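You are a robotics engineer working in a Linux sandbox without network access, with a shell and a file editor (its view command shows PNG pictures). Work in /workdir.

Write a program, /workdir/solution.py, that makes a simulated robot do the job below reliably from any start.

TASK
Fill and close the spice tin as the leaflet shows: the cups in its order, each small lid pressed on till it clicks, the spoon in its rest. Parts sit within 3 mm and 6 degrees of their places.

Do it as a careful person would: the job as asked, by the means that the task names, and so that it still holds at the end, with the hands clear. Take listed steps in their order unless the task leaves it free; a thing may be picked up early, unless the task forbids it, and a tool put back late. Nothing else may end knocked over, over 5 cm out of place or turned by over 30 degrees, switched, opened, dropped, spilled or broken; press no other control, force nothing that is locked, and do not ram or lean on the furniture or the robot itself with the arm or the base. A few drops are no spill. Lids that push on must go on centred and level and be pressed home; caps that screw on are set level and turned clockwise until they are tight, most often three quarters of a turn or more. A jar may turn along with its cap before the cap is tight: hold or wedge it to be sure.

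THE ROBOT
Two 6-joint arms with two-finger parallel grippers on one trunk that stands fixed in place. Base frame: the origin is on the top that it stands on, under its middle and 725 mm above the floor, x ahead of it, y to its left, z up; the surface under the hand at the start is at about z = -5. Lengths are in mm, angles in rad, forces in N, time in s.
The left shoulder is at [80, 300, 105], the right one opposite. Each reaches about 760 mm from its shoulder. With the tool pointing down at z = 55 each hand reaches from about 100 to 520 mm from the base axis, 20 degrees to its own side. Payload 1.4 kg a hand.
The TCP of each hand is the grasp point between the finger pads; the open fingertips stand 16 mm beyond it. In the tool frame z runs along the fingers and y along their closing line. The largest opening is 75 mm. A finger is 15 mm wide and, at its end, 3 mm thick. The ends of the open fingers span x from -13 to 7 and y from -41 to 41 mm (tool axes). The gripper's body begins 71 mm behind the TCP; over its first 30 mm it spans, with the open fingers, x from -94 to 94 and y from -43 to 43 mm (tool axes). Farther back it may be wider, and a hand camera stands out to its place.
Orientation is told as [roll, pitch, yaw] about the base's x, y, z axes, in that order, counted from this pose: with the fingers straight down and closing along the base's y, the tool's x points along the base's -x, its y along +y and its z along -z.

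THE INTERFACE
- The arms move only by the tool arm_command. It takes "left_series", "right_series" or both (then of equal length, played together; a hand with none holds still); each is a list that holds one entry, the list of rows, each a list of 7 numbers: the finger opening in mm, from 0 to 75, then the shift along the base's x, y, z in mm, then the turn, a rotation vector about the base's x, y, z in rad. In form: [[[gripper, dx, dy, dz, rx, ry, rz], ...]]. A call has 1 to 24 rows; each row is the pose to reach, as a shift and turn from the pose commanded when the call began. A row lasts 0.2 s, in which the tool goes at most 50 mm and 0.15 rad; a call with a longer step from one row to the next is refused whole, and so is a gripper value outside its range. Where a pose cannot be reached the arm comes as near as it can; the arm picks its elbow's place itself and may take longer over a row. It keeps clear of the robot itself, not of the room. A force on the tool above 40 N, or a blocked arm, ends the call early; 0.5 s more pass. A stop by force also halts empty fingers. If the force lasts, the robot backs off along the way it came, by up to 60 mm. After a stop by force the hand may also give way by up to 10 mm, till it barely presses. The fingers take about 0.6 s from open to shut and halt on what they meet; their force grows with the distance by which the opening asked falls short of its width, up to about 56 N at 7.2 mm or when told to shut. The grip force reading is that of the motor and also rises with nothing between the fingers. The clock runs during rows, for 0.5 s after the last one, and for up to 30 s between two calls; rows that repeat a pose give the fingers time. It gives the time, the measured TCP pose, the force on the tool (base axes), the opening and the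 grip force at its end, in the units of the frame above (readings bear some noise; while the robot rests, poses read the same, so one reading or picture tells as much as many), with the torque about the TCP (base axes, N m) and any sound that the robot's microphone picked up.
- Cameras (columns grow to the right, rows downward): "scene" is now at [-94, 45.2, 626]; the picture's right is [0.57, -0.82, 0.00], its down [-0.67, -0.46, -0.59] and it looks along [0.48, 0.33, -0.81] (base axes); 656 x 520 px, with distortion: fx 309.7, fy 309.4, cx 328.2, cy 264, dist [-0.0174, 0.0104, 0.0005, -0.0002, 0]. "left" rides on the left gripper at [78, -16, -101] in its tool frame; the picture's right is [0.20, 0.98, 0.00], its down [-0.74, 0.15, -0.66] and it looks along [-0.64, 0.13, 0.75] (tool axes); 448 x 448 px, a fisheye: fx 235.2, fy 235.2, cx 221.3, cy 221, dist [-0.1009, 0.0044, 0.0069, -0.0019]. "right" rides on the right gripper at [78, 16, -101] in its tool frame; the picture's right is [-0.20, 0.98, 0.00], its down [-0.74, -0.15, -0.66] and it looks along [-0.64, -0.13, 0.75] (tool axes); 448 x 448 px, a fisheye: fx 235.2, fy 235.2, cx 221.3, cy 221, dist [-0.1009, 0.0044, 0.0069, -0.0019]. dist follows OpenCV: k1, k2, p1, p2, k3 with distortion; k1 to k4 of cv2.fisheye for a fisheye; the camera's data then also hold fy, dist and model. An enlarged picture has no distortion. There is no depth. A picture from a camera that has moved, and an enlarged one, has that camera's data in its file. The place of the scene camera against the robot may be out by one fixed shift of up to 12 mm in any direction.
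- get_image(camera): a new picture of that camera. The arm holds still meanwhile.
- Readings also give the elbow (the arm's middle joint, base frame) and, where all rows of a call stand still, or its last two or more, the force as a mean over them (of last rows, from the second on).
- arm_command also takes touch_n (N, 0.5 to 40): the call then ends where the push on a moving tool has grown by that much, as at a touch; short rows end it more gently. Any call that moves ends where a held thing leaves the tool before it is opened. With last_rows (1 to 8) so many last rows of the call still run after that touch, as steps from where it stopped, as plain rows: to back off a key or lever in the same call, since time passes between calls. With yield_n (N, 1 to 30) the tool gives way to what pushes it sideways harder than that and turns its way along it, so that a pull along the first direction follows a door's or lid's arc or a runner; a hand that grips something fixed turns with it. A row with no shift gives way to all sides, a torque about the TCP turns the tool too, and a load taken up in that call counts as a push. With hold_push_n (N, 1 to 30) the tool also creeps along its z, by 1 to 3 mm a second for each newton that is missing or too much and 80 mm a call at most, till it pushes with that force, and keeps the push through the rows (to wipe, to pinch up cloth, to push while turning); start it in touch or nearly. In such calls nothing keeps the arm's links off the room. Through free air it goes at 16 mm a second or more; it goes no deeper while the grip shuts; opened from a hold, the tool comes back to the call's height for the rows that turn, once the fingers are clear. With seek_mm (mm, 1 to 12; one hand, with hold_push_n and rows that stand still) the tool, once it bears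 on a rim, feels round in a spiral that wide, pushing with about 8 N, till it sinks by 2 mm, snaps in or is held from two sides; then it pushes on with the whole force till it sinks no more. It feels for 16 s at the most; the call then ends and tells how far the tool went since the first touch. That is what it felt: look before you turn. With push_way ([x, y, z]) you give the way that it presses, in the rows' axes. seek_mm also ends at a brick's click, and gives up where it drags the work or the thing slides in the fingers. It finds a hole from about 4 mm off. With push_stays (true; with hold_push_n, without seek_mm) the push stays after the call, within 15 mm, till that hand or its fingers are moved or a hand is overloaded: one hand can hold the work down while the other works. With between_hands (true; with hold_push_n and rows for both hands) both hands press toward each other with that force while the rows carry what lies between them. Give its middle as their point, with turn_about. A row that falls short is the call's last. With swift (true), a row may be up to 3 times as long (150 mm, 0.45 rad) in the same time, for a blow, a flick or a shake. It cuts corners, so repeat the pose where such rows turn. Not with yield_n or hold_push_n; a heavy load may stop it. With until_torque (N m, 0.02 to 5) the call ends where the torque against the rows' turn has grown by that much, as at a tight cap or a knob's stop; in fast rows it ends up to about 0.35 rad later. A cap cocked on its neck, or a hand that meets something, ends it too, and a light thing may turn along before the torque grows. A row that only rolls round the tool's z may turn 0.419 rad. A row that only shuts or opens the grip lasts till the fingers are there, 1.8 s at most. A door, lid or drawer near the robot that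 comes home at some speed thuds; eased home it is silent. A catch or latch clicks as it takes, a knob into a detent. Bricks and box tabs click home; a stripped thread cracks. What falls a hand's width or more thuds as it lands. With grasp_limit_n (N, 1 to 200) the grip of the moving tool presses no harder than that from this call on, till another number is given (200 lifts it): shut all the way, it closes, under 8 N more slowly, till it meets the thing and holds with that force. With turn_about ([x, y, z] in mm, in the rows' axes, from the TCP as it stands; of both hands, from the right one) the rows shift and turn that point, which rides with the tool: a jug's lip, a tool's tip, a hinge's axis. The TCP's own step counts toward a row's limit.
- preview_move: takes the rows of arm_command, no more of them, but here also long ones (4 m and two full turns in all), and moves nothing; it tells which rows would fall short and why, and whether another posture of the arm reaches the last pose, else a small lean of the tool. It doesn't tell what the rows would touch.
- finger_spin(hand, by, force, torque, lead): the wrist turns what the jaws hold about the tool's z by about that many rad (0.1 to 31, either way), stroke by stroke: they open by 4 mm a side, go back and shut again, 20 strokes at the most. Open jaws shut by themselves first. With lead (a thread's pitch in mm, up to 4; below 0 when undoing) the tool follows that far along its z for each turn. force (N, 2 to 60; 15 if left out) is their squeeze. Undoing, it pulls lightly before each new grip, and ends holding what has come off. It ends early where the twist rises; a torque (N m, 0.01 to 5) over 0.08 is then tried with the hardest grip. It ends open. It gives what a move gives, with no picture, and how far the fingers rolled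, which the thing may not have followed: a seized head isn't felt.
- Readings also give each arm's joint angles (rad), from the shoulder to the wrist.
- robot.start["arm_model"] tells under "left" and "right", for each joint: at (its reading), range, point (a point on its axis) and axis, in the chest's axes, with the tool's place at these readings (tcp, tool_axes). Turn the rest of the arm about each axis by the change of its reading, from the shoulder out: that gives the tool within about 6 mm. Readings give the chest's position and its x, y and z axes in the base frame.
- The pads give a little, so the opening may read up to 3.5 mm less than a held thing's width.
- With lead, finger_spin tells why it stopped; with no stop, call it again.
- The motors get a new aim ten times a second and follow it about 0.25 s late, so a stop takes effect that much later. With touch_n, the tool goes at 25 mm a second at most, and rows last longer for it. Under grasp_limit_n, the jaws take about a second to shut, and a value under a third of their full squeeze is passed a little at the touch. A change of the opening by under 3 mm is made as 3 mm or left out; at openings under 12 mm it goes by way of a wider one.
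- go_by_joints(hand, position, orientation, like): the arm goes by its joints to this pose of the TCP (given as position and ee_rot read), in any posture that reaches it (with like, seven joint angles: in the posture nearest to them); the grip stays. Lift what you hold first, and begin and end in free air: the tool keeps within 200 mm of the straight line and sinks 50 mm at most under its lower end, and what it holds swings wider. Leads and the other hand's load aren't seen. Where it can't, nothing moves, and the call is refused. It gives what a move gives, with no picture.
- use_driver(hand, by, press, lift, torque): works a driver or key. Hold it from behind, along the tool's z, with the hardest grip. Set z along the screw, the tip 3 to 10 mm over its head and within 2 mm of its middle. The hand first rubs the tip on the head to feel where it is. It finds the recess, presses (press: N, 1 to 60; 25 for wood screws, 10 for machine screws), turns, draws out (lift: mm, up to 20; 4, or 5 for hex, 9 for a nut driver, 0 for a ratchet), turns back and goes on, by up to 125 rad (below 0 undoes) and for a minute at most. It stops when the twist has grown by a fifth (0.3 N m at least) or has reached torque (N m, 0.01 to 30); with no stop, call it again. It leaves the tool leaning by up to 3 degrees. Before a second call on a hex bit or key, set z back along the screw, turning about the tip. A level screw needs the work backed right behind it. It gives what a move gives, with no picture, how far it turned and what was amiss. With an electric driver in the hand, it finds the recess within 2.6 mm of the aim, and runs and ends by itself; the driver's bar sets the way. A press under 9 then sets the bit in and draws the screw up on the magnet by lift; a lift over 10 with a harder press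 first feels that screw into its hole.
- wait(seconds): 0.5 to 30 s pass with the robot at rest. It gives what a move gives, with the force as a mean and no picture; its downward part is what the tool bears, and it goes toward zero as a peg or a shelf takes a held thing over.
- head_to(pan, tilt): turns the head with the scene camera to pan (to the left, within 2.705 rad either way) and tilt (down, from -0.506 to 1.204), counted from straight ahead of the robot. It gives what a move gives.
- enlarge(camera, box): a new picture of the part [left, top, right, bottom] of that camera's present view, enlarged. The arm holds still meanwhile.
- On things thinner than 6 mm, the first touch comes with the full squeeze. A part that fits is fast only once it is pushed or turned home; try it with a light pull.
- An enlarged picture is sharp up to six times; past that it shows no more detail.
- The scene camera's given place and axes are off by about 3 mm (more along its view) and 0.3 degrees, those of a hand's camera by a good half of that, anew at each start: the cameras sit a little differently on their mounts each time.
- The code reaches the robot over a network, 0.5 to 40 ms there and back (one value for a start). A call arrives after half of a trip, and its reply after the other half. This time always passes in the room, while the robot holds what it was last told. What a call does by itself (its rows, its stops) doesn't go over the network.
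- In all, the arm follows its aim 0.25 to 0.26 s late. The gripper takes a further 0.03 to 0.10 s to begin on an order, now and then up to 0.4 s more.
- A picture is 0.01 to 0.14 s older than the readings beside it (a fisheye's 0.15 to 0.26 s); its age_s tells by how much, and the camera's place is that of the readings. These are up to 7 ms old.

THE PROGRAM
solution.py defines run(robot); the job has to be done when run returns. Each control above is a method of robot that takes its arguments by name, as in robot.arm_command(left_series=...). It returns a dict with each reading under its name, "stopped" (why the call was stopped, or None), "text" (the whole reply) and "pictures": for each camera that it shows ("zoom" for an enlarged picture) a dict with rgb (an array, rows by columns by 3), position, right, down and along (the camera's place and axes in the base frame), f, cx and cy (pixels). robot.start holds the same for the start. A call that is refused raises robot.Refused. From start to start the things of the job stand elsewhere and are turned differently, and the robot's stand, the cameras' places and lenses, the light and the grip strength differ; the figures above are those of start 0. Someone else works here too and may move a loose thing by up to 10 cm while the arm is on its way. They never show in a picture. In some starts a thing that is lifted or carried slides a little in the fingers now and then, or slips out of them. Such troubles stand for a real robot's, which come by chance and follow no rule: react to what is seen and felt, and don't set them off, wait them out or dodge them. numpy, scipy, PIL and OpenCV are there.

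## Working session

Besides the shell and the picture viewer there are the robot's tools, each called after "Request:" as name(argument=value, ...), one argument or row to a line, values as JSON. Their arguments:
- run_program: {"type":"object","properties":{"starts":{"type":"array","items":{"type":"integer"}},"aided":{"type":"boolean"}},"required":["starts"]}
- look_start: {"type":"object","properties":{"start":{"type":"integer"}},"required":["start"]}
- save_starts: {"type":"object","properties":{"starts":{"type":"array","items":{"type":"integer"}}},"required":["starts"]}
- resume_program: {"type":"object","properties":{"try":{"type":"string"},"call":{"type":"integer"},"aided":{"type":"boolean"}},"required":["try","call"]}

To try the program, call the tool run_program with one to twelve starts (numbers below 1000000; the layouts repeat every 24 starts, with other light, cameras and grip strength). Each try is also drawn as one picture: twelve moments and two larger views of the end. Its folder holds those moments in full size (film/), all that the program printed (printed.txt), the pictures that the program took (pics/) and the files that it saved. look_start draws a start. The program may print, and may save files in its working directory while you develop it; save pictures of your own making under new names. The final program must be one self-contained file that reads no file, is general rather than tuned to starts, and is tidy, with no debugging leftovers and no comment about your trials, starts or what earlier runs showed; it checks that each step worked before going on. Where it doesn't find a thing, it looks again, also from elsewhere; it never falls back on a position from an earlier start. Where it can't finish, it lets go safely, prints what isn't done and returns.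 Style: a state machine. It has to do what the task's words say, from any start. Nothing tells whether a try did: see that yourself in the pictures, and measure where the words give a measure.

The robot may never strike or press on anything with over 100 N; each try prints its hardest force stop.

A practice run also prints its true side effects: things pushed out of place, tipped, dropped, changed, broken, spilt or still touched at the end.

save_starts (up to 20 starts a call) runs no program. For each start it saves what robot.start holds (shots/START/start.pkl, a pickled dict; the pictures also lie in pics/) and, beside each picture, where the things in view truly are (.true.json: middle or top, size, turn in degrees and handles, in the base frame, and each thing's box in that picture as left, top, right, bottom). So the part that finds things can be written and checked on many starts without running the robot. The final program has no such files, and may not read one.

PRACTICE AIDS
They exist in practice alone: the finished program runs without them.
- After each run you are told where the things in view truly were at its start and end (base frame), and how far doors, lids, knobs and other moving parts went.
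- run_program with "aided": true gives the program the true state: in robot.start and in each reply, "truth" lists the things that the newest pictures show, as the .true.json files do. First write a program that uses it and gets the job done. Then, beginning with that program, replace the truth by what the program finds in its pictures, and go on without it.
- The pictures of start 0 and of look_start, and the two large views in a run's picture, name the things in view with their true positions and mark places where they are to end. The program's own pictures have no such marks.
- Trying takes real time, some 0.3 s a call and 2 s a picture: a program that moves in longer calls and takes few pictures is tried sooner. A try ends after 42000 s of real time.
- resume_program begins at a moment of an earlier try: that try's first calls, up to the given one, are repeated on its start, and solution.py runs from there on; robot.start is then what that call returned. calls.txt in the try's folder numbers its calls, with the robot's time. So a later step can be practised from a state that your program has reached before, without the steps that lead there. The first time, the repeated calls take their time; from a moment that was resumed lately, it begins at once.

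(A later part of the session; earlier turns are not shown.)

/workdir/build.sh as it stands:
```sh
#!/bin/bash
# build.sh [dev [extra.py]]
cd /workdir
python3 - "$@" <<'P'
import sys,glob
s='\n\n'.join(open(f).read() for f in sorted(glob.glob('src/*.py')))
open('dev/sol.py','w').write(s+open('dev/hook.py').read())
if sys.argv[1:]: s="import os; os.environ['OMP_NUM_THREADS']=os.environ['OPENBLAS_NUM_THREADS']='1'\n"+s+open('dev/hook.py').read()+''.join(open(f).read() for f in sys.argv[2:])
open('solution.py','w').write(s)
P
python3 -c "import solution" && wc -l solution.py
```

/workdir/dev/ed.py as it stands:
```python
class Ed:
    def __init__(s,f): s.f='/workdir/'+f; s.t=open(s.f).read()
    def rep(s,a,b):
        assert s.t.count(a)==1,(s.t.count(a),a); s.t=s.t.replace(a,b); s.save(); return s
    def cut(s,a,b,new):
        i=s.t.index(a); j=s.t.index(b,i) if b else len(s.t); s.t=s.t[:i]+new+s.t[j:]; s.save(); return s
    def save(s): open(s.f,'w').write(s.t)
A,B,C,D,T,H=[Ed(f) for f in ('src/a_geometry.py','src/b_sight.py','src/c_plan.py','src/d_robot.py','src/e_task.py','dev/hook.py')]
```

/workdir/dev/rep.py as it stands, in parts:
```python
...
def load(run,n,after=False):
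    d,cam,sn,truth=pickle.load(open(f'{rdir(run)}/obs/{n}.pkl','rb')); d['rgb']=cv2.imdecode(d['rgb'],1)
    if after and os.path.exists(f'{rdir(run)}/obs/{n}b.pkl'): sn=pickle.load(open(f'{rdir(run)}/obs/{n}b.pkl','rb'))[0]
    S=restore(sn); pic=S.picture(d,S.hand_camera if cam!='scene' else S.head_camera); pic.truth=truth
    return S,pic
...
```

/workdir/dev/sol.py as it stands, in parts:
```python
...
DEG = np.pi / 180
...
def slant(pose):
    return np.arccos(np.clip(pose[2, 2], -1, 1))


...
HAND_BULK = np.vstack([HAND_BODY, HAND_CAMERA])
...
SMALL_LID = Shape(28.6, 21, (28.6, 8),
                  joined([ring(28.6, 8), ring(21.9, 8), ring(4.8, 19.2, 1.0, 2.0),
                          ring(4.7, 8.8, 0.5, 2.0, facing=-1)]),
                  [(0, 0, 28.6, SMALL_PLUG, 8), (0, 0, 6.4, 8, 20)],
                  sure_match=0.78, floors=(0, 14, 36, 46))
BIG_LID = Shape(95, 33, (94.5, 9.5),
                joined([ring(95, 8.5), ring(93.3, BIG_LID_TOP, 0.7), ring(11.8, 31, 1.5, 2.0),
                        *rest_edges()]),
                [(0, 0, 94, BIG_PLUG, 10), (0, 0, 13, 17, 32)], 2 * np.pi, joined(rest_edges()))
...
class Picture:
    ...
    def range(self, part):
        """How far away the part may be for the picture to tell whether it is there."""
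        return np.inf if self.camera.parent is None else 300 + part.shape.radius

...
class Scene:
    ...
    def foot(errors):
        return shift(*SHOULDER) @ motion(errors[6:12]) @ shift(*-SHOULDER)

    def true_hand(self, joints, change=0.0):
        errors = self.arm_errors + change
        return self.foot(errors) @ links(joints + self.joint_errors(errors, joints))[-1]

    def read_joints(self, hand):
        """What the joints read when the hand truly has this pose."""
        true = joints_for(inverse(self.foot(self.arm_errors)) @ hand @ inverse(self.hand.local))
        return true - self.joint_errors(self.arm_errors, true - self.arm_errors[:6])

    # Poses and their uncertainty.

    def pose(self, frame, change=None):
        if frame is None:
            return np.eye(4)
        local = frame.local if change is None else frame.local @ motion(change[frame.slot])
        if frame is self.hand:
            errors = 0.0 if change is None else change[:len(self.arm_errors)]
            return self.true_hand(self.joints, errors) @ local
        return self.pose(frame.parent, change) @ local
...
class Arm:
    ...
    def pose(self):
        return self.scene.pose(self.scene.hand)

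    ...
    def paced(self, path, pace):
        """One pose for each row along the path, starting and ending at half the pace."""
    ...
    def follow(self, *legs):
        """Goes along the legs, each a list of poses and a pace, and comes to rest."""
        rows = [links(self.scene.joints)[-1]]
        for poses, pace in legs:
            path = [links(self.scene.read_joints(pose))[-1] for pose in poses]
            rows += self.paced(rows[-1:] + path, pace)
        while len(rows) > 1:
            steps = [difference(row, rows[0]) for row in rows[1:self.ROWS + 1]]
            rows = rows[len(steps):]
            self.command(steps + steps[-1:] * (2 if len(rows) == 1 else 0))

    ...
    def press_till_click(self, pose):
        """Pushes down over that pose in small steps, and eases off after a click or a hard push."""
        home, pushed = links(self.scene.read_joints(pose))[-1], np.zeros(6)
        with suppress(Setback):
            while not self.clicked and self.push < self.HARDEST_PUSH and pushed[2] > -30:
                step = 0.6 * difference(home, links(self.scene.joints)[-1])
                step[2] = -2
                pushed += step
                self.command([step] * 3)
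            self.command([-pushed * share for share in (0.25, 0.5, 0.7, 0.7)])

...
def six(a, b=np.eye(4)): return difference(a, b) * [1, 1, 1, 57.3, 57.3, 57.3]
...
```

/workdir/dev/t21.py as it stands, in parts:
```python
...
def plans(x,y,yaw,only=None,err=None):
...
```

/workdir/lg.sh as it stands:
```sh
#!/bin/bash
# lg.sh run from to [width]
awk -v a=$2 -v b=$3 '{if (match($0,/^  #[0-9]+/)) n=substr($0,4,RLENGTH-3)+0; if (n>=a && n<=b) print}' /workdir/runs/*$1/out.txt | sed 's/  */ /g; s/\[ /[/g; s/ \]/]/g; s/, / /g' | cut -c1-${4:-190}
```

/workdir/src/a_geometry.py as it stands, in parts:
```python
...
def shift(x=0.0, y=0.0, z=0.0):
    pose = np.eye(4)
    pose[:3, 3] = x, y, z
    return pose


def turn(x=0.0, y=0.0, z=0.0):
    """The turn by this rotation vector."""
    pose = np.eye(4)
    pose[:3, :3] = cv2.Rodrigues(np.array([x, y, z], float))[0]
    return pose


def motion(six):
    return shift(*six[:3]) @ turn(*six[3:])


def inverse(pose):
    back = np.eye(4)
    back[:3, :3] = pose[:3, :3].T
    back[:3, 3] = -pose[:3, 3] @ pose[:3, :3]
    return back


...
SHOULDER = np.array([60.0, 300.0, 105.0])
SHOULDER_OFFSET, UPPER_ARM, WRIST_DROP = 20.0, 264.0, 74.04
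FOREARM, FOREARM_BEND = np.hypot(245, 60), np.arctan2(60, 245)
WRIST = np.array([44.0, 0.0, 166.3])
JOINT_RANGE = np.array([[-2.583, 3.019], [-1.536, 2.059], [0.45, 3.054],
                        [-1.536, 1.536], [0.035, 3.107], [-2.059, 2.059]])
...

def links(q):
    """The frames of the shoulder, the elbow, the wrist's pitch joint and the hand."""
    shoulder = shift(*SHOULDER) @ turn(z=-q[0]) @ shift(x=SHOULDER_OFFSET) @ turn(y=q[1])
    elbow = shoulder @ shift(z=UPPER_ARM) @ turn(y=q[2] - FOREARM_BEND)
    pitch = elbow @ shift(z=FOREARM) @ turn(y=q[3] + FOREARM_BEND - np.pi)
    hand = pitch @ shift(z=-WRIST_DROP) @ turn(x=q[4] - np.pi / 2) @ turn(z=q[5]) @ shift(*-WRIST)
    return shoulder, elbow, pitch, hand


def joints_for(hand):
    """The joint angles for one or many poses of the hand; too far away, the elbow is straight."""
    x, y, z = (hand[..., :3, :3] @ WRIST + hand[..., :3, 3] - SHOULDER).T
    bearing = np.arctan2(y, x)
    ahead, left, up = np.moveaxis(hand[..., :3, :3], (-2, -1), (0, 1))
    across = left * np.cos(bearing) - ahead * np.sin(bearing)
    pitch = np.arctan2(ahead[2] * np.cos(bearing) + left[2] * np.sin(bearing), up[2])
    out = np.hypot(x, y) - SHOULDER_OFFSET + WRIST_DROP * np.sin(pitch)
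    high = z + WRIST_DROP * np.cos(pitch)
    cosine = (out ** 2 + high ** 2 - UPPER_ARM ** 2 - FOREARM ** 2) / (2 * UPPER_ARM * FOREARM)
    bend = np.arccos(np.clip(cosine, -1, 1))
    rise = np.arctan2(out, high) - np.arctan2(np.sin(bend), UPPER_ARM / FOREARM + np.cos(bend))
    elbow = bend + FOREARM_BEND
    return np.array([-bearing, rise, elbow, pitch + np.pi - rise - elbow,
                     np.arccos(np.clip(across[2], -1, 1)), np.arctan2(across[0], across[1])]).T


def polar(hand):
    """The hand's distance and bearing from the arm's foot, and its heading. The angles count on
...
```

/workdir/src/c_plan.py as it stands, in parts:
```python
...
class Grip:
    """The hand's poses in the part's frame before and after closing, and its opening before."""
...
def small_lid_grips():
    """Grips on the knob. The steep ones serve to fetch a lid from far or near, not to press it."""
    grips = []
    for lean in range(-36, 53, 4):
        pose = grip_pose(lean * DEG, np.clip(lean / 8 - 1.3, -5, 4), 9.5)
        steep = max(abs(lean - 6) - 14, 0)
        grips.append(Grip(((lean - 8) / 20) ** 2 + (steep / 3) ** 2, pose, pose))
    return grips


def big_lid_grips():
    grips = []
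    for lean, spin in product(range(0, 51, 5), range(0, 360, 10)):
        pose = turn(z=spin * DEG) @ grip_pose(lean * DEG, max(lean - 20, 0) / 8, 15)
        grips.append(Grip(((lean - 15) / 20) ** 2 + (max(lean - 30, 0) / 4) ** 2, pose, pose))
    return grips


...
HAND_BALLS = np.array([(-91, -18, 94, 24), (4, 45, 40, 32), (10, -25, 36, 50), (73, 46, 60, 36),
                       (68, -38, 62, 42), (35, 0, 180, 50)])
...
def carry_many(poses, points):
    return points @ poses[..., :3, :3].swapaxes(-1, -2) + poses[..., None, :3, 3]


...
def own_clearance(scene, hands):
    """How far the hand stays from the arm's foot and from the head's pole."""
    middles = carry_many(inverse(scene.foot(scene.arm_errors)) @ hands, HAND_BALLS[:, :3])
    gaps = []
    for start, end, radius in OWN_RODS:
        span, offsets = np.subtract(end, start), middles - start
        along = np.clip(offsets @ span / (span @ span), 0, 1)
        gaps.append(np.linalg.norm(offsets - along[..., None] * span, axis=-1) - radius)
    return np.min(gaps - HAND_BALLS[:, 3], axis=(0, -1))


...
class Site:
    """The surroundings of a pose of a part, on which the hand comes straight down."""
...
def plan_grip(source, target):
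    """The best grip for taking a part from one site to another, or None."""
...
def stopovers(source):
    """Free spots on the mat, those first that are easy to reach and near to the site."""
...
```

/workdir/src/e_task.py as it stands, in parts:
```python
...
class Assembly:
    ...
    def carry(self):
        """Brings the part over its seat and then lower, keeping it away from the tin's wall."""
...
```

```bash
cd /workdir/dev; cat > t45.py <<'E'
from sol import *
import pickle
from rep import load
import inspect
print(inspect.getsource(load))
E
OMP_NUM_THREADS=1 python3 t45.py; cat t21.py | head -50; cat t42.py | head -40
```

```text
def load(run,n,after=False):
    d,cam,sn,truth=pickle.load(open(f'{rdir(run)}/obs/{n}.pkl','rb')); d['rgb']=cv2.imdecode(d['rgb'],1)
    if after and os.path.exists(f'{rdir(run)}/obs/{n}b.pkl'): sn=pickle.load(open(f'{rdir(run)}/obs/{n}b.pkl','rb'))[0]
    S=restore(sn); pic=S.picture(d,S.hand_camera if cam!='scene' else S.head_camera); pic.truth=truth
    return S,pic

from rep import *
def make(x,y,yaw,err=None):
    A=Assembly.__new__(Assembly); S=A.scene=blank(); A.tin=S.parts[0]; A.steps=leaflet(A.tin); A.spin=np.eye(4)
    if err is not None: S.arm_errors=err
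    S.joints=np.array([0,.4,1.3,1.3,1.57,0]); M=shift(x,y)@turn(z=yaw*DEG); K=dict(geo.KIT,spoon=(12,405))
    S.set_mat(M@shift(33)); M=mirrored(M,S.side)
    for s in A.steps: s.seat=mirrored(s.seat,S.side)
    names=['tin','white','black','red','yellow','pink','brown','green']+sorted([k for k in K if k[0]=='l'],key=lambda k:np.hypot(*K[k]))+['big','spoon']
    for p,k in zip(S.parts,names):
        p.local=M@shift(K[k][0],S.side*K[k][1]); p.known=True
        if p.shape is SPOON: p.local=p.local@shift(29)
    return A
def plans(x,y,yaw,only=None,err=None):
    A=make(x,y,yaw,err)
    for i,(st,p) in enumerate(zip(A.steps,A.scene.parts[1:])):
        A.step=st; st.part=p
        if only is None or i in only:
            t=time.time(); pl,so=plan_route(Site(A.scene,p,p.local),A.target())
            if so:
                print('   stopover',round(pl.cost,1),'lean',round(slant(pl.hold)/DEG),'skew %.0f'%(wrapped(heading(pl.reach)-heading(pl.hold))/DEG),six(so.pose)); p.local=so.pose; pl=plan_grip(so,A.target())
            print(x,y,yaw,i,*(['NONE'] if pl is None else ['%.1f'%pl.cost,'lean',round(slant(pl.hold)/DEG),carry(turn(z=-heading(pl.hold))@pl.hold,TIP*UP)[::2].round(),'skew %.0f'%((heading(pl.reach)-heading(pl.hold))/DEG) if i==15 else '',*describe(A,pl.hold),'src %.2f'%joint_margin(A.scene.read_joints(lifted(p.local@pl.reach,48)))]),'%.0fs'%(time.time()-t))
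        p.parent,p.local=st.on.part,st.seat
if __name__=='__main__':
    for L in ((268,364,-1),(286,302,-12),(375,360,-8)): plans(*L,only=range(1,7))
# offline check of swings between random plausible poses
from t21 import *
class R: pass
R=np.random.default_rng(0); S=blank(); S.joints=np.array([0,.4,1.3,1.3,1.57,0]); arm=Arm(None,S); bad=0; t=time.time()
def rnd():
    while 1:
        r=R.uniform(110,690); p=(R.choice([R.uniform(-88,155),R.uniform(-190,-135),R.uniform(130,160)],p=[.6,.2,.2]),r,R.uniform(25,80),R.uniform(0,52),R.uniform(-118,118)); h=posture(*p)
        if joint_margin(joints_for(np.array([h,lifted(h,100-h[2,3])]))).min()>.05 and own_clearance(S,h)>15 and (p[0]>-88 or r<300): return p,h
for k in range(300):
    (p,a),(q,b)=rnd(),rnd(); s,e=arm.raised(a,105),arm.raised(b,105); P=np.array(arm.paced([s]+arm.swing(s,e,105),42)); J=joints_for(P)
    m,o,z,st=joint_margin(J).min(),own_clearance(S,P).min(),P[:,2,3].min(),np.abs(np.diff(J,axis=0)).max() if len(J)>1 else 0
    if m<0 or o<12 or z<92 or st>.6: bad+=1; print(np.round(p),np.round(q),'m%.2f j%d own %.0f z%.0f step %.2f'%(m,np.minimum(J-JOINT_RANGE[:,0],JOINT_RANGE[:,1]-J).min(0).argmin(),o,z,st),len(P))
print(bad,time.time()-t)
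```

```bash
cd /workdir/dev; cp -r ../src src_v2a; cat > e46.py <<'E'
from ed import *
A.rep('''def motion(six):''','''def hinge(axis, angles):
    """One or many turns about the axis "x", "y" or "z"."""
    i, j = {"x": (1, 2), "y": (2, 0), "z": (0, 1)}[axis]
    poses = np.eye(4) + np.zeros((*np.shape(angles), 1, 1))
    poses[..., i, i] = poses[..., j, j] = np.cos(angles)
    poses[..., j, i], poses[..., i, j] = np.sin(angles), -np.sin(angles)
    return poses


def motion(six):''')
A.cut('def links(q):','def joints_for','''def links(joints):
    """The frames of the shoulder, the elbow, the wrist's pitch joint and the hand."""
    q = np.transpose(joints)
    shoulder = shift(*SHOULDER) @ hinge("z", -q[0]) @ shift(x=SHOULDER_OFFSET) @ hinge("y", q[1])
    elbow = shoulder @ shift(z=UPPER_ARM) @ hinge("y", q[2] - FOREARM_BEND)
    pitch = elbow @ shift(z=FOREARM) @ hinge("y", q[3] + FOREARM_BEND - np.pi)
    wrist = pitch @ shift(z=-WRIST_DROP) @ hinge("x", q[4] - np.pi / 2) @ hinge("z", q[5])
    return shoulder, elbow, pitch, wrist @ shift(*-WRIST)


''')
A.rep("[0.45, 3.054]","[0.55, 3.054]")
B.rep('''    # Poses and their uncertainty.
''','''    def read_pose(self, hand):
        return links(self.read_joints(hand))[-1]

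    # Poses and their uncertainty.
''')
C.rep("carry_many(inverse(scene.foot(scene.arm_errors)) @ hands, HAND_BALLS[:, :3])","carry_many(scene.read_pose(hands), HAND_BALLS[:, :3])")
C.rep('''        grips.append(Grip(((lean - 8) / 20) ** 2 + (steep / 3) ** 2, pose, pose))''','''        grips.append(Grip(((lean - 8) / 20) ** 2 + min(steep / 3, 4) ** 2, pose, pose))''')
C.rep('''        grips.append(Grip(((lean - 15) / 20) ** 2 + (max(lean - 30, 0) / 4) ** 2, pose, pose))''','''        steep = max(lean - 30, 0)
        grips.append(Grip(((lean - 15) / 20) ** 2 + min(steep / 4, 3) ** 2, pose, pose))''')
D.rep("path = [links(self.scene.read_joints(pose))[-1] for pose in poses]\n            rows += self.paced(rows[-1:] + path, pace)","rows += self.paced([rows[-1], *map(self.scene.read_pose, poses)], pace)")
D.rep("links(self.scene.read_joints(pose))[-1], np.zeros(6)","self.scene.read_pose(pose), np.zeros(6)")
E
python3 e46.py; cd ..; grep -n "def joints_for" -B12 src/a_geometry.py | head -20; ./build.sh dev; cd dev; cat > t45.py <<'E'
from t21 import *
S,_=load('033_start58',192,True)
for p,r in(([-62.9,148.9,132.7],[-0.052,-0.051,-1.63]),([-61.1,148.5,151.9],[-0.061,-0.054,-1.611])):
    read=shift(*p)@turn(z=r[2])@turn(y=r[1])@turn(x=r[0]); h=S.true_hand(joints_for(read))@S.hand.local
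    print('true',polar(h),'read',polar(read),own_clearance(S,h))
S,_=load('033_start67',470,True)
plans(435,-285,37,only=range(11,16),err=S.arm_errors)
plans(435,-285,37,only=range(11,16))
plans(375,360,-8,only=[2,13,14,15],err=S.arm_errors)
plans(-216,551,184,only=range(11,16))
E
OMP_NUM_THREADS=1 python3 t45.py
```

```text
113-
114-
115-def links(joints):
116-    """The frames of the shoulder, the elbow, the wrist's pitch joint and the hand."""
117-    q = np.transpose(joints)
118-    shoulder = shift(*SHOULDER) @ hinge("z", -q[0]) @ shift(x=SHOULDER_OFFSET) @ hinge("y", q[1])
119-    elbow = shoulder @ shift(z=UPPER_ARM) @ hinge("y", q[2] - FOREARM_BEND)
120-    pitch = elbow @ shift(z=FOREARM) @ hinge("y", q[3] + FOREARM_BEND - np.pi)
121-    wrist = pitch @ shift(z=-WRIST_DROP) @ hinge("x", q[4] - np.pi / 2) @ hinge("z", q[5])
122-    return shoulder, elbow, pitch, wrist @ shift(*-WRIST)
123-
124-
125:def joints_for(hand):
1931 solution.py
true [174.8  -2.2  -1.7] read [194.8  -2.3  -1.6] 30.463577716889773
true [174.5  -2.2  -1.7] read [194.   -2.2  -1.6] 34.92927944114791
   stopover 18.0 lean 36 skew 0 [341.  105.4   0.    0.    0.  -37. ]
435 -285 37 11 0.1 lean 8 [-1. 10.]  cost 0.1 yaw -37 slide 0 gap 13.4 own 253 margin 0.25 src 0.51 1s
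   stopover 9.3 lean 28 skew 0 [341.  105.4   0.    0.    0.  -37. ]
435 -285 37 12 0.0 lean 8 [-1. 10.]  cost 0.0 yaw 8 slide 0 gap 12.3 own 172 margin 0.39 src 0.51 1s
   stopover 19.2 lean 44 skew 0 [341.  105.4   0.    0.    0.  -37. ]
435 -285 37 13 0.1 lean 8 [-1. 10.]  cost 0.1 yaw 28 slide 0 gap 11.2 own 163 margin 0.40 src 0.51 1s
   stopover 11.3 lean 45 skew 0 [380.9  75.3   0.    0.    0.  -77. ]
435 -285 37 14 0.0 lean 15 [-1. 16.]  cost 0.0 yaw 3 slide 0 gap 72.8 own 190 margin 0.50 src 0.59 3s
435 -285 37 15 5.1 lean 5 [-33.   2.] skew 0 cost 3.0 yaw 53 slide 0 gap 2.9 own 214 margin 0.25 src 0.41 0s
   stopover 18.0 lean 36 skew 0 [341.  105.4   0.    0.    0.  -37. ]
435 -285 37 11 0.1 lean 12 [-0. 10.]  cost 0.1 yaw -32 slide 0 gap 13.1 own 243 margin 0.32 src 0.59 1s
   stopover 17.5 lean 32 skew 0 [341.  105.4   0.    0.    0.  -37. ]
435 -285 37 12 0.0 lean 8 [-1. 10.]  cost 0.0 yaw 8 slide 0 gap 12.3 own 178 margin 0.37 src 0.50 1s
   stopover 19.6 lean 44 skew 0 [341.  105.4   0.    0.    0.  -37. ]
435 -285 37 13 0.1 lean 8 [-1. 10.]  cost 0.1 yaw 28 slide 0 gap 11.2 own 170 margin 0.39 src 0.50 1s
   stopover 12.1 lean 50 skew 0 [380.9  75.3   0.    0.    0.  -77. ]
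435 -285 37 14 0.0 lean 15 [-1. 16.]  cost 0.0 yaw 3 slide 0 gap 72.8 own 194 margin 0.48 src 0.58 3s
435 -285 37 15 5.1 lean 5 [-33.   2.] skew 0 cost 3.0 yaw 53 slide 0 gap 2.9 own 217 margin 0.23 src 0.41 0s
375 360 -8 2 4.5 lean 32 [ 1. 24.]  cost 1.7 yaw 7 slide 4 gap 3.7 own 166 margin 0.86 src 0.48 7s
375 360 -8 13 0.0 lean 8 [-1. 10.]  cost 0.0 yaw 32 slide 0 gap 11.8 own 111 margin 0.42 src 0.47 0s
375 360 -8 14 0.0 lean 15 [-1. 16.]  cost 0.0 yaw -8 slide 0 gap 72.8 own 137 margin 0.51 src 0.43 0s
   stopover 5.0 lean 45 skew 10 [393.  609.9   0.    0.    0.  -28. ]
375 360 -8 15 3.7 lean 0 [31.  2.] skew 0 cost 2.9 yaw 82 slide 0 gap 3.0 own 150 margin 0.23 src 0.26 8s
   stopover 18.8 lean 40 skew 0 [-209.5  701.8    0.     0.     0.  -176. ]
-216 551 184 11 0.3 lean 16 [ 0. 11.]  cost 0.1 yaw 109 slide 0 gap 10.0 own 222 margin 0.27 src 0.38 1s
   stopover 18.4 lean 36 skew 0 [-209.5  701.8    0.     0.     0.  -176. ]
-216 551 184 12 0.2 lean 16 [ 0. 11.]  cost 0.0 yaw 119 slide 0 gap 13.9 own 160 margin 0.34 src 0.38 1s
-216 551 184 13 NONE 0s
   stopover 13.2 lean 50 skew 0 [-216.5  801.6    0.     0.     0.   164. ]
-216 551 184 14 2.5 lean 30 [ 1. 17.]  cost 0.1 yaw 144 slide 0 gap 73.1 own 161 margin 0.20 src 0.07 1s
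-216 551 184 15 5.0 lean 5 [-33.   2.] skew 0 cost 2.9 yaw 94 slide 0 gap 2.9 own 186 margin 0.23 src 0.38 0s
```

```bash
cd /workdir/dev; cat > t46.py <<'E'
from t21 import *
for run,n in(('033_start67',456),('033_start67',470),('032_start19',496),('032_start43',490)):
    while not os.path.exists(f'../runs/{run}/obs/{n}.pkl'): n-=1
    S,_=load(run,n,True)
    for shape in (SMALL_LID,BIG_LID):
        p=max([p for p in S.parts if p.shape is shape],key=lambda p:S.pose(p)[1,3]); src=Site(S,p,S.pose(p))
        g=plan_grip(src,Site(S,p,stopovers(src)[0])); h=S.pose(p)@g.reach
        print(run,n,S.pose(p)[:3,3],'cost %.1f lean %.0f'%(g.cost,slant(h)/DEG),polar(h)*[1,57.3,57.3],'elbow %.2f'%S.read_joints(h)[2],'cam z %.0f'%carry(h,HAND_BULK)[:,2].min())
E
OMP_NUM_THREADS=1 python3 t46.py; cd ..; ./lg.sh 033_start67 455 462 200
```

```text
033_start67 456 [600.4 666.5  -0. ] cost 19.3 lean 44 [645.4  34.1  34. ] elbow 0.78 cam z 26
033_start67 456 [702.7 462.2  -0.1] cost 11.7 lean 45 [654.2  14.2  13.8] elbow 0.70 cam z 29
033_start67 470 [603.2 675.2   0.1] cost 19.4 lean 44 [652.5  34.6  37. ] elbow 0.72 cam z 26
033_start67 470 [702.  462.7  -0.1] cost 11.6 lean 45 [653.7  14.2  13.9] elbow 0.73 cam z 29
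032_start19 496 [601.1 668.5  -0. ] cost 19.3 lean 44 [647.1  34.3  33.9] elbow 0.83 cam z 26
032_start19 496 [702.7 463.9  -0.1] cost 11.5 lean 45 [654.6  14.3  13.7] elbow 0.76 cam z 29
032_start43 490 [597.7 673.   -0. ] cost 19.2 lean 44 [646.8  34.8  33.9] elbow 0.84 cam z 26
032_start43 490 [700.1 469.1  -0.1] cost 11.5 lean 45 [653.4  14.8  13.9] elbow 0.77 cam z 29
 #455 t574 5r g40 [11.8 -10.5 -31.8 -0.2 -0.2 0.1] p [584.8 -669.8 49.1] F [-0.1 -0.9 -0.4] o 39.8 
 #456 R l6:76 hand[-0.1 1.9 -3.4 0.1 0.3 0.1]
 #457 t575 3r g40 [0.5 -2.7 -2.2 0.2 0.2 -0.2] p [586.4 -672.6 47.5] F [-2.0 1.1 0.2] o 39.8 
 #458 R l6:91 hand[2.2 2.9 -4.2 -0.1 -0.1 0.1]
 #459 t577 3r g40 [0.2 -3.7 -1.8 0. -0.2 0.] p [586.6 -675.7 45.6] F [-2.1 1.0 0.4] o 39.8 
 #460 R l6:92 hand[2.6 2. -1.8 -1.3 -0.1 -1.3]
 #461 t578 3r g40 [-0.4 -2.1 0.1 0. -0.1 1.9] p [585.7 -678.3 44.0] F [1.6 -0.8 0.3] o 39.8 
 #462 R l6:94 hand[3.5 -0.4 -0.5 -0.3 -0.1 -0.3]
```

```bash
cd /workdir/dev; cat > t46.py <<'E'
from t21 import *
for n in(454,456,458,460,462,470,477,479,483):
    S,_=load('033_start67',n,True); p=max([p for p in S.parts if p.shape is SMALL_LID],key=lambda p:S.pose(p)[1,3])
    h=S.pose(S.hand); print(n,'lid',S.pose(p)[:3,3],'hand',h[:3,3],polar(h)*[1,57.3,57.3],'lean %.1f'%(slant(h)/DEG),'read',links(S.joints)[-1][:3,3],'elbow %.2f %.2f'%(S.joints[2],S.read_joints(h)[2]),'play',six(S.hand.local))
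E
OMP_NUM_THREADS=1 python3 t46.py; cd ..; ./lg.sh 033_start67 452 455 200
```

```text
454 lid [600.4 666.4  -0. ] hand [581.1 651.3  60.7] [628.5  34.   34.1] lean 39.8 read [572.6 660.4  81.3] elbow 0.56 0.56 play [-2.6 -2.7 -0.1 -0.2  0.1  0. ]
456 lid [600.4 666.5  -0. ] hand [593.9 659.8  27.3] [643.8  34.   33.8] lean 40.3 read [584.8 670.   48.9] elbow 0.49 0.49 play [-3.3 -3.5 -0.3 -0.  -0.1 -0.1]
458 lid [603.5 672.7   0. ] hand [595.5 663.9  26.4] [647.4  34.2  34. ] lean 40.0 read [586.5 672.8  47.3] elbow 0.38 0.38 play [-2.3 -2.4 -0.2  0.   0.1 -0.1]
460 lid [603.5 673.6   0. ] hand [596.  666.4  24.3] [649.3  34.4  34.1] lean 40.1 read [586.6 675.9  45.6] elbow 0.34 0.34 play [-2.5 -2.8 -0.3  0.1  0.1 -0.1]
462 lid [603.  674.3   0.1] hand [594.2 669.3  22.7] [649.4  34.7  32.5] lean 40.1 read [585.7 678.5  44.1] elbow 0.34 0.34 play [-2.6 -2.6 -0.4  0.1  0.2 -0.1]
470 lid [603.2 675.2   0.1] hand [594.2 669.8  22.8] [649.7  34.7  32. ] lean 40.2 read [586.5 678.4  44.4] elbow 0.31 0.31 play [-2.7 -2.  -0.4  0.1  0.2 -0.1]
477 lid [603.5 672.1  -0.8] hand [585.9 663.9  62.6] [639.5  34.7  52. ] lean 44.3 read [576.9 666.9  81.9] elbow 0.68 0.68 play [ 1.4  0.1 -0.5  0.2 -0.1 -0.1]
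479 lid [603.9 671.   -0.6] hand [597.  665.9  27.6] [649.9  34.3  50.4] lean 44.9 read [587.5 669.4  47. ] elbow 0.75 0.75 play [ 1.3  0.4 -0.4  0.1  0.  -0. ]
483 lid [604.2 669.5  -0.2] hand [599.3 663.9  23. ] [650.6  34.   49.2] lean 45.0 read [589.3 667.6  42.6] elbow 0.78 0.78 play [ 1.   0.7 -0.4  0.1  0.1 -0. ]
 #452 R T:92 c0:80 c1:82 c5:94 l0:96 l1:98 l2:97 l3:98 l4:92 l5:94 c2:63 c4:65 c3:57 seat[0.4 0.2 -0.1 0.1 0. -0.]
CHOOSE cpu96
APPROACH lid of the fennel cup cpu96
 #453 t572 17r g40 [165.4 -318.6 -37.6 -13.6 -28.7 -20.1] p [572.7 -660.0 81.4] F [0.2 0.0 1.3] o 39.8 
 #454 R l6:92 hand[-9.8 1.7 -38.9 -0.1 -0.3 -0.1]
 plan lean 40 tip [3.2 0. 12.3] open 40 yaw 34 skew 0
 stopover [342.4 98.2 0. 0. 0. -36.]
GRASP lid of the fennel cup cpu97
 #455 t574 5r g40 [11.8 -10.5 -31.8 -0.2 -0.2 0.1] p [584.8 -669.8 49.1] F [-0.1 -0.9 -0.4] o 39.8 
```

```bash
cd /workdir; ./build.sh dev
```

```text
1931 solution.py
```

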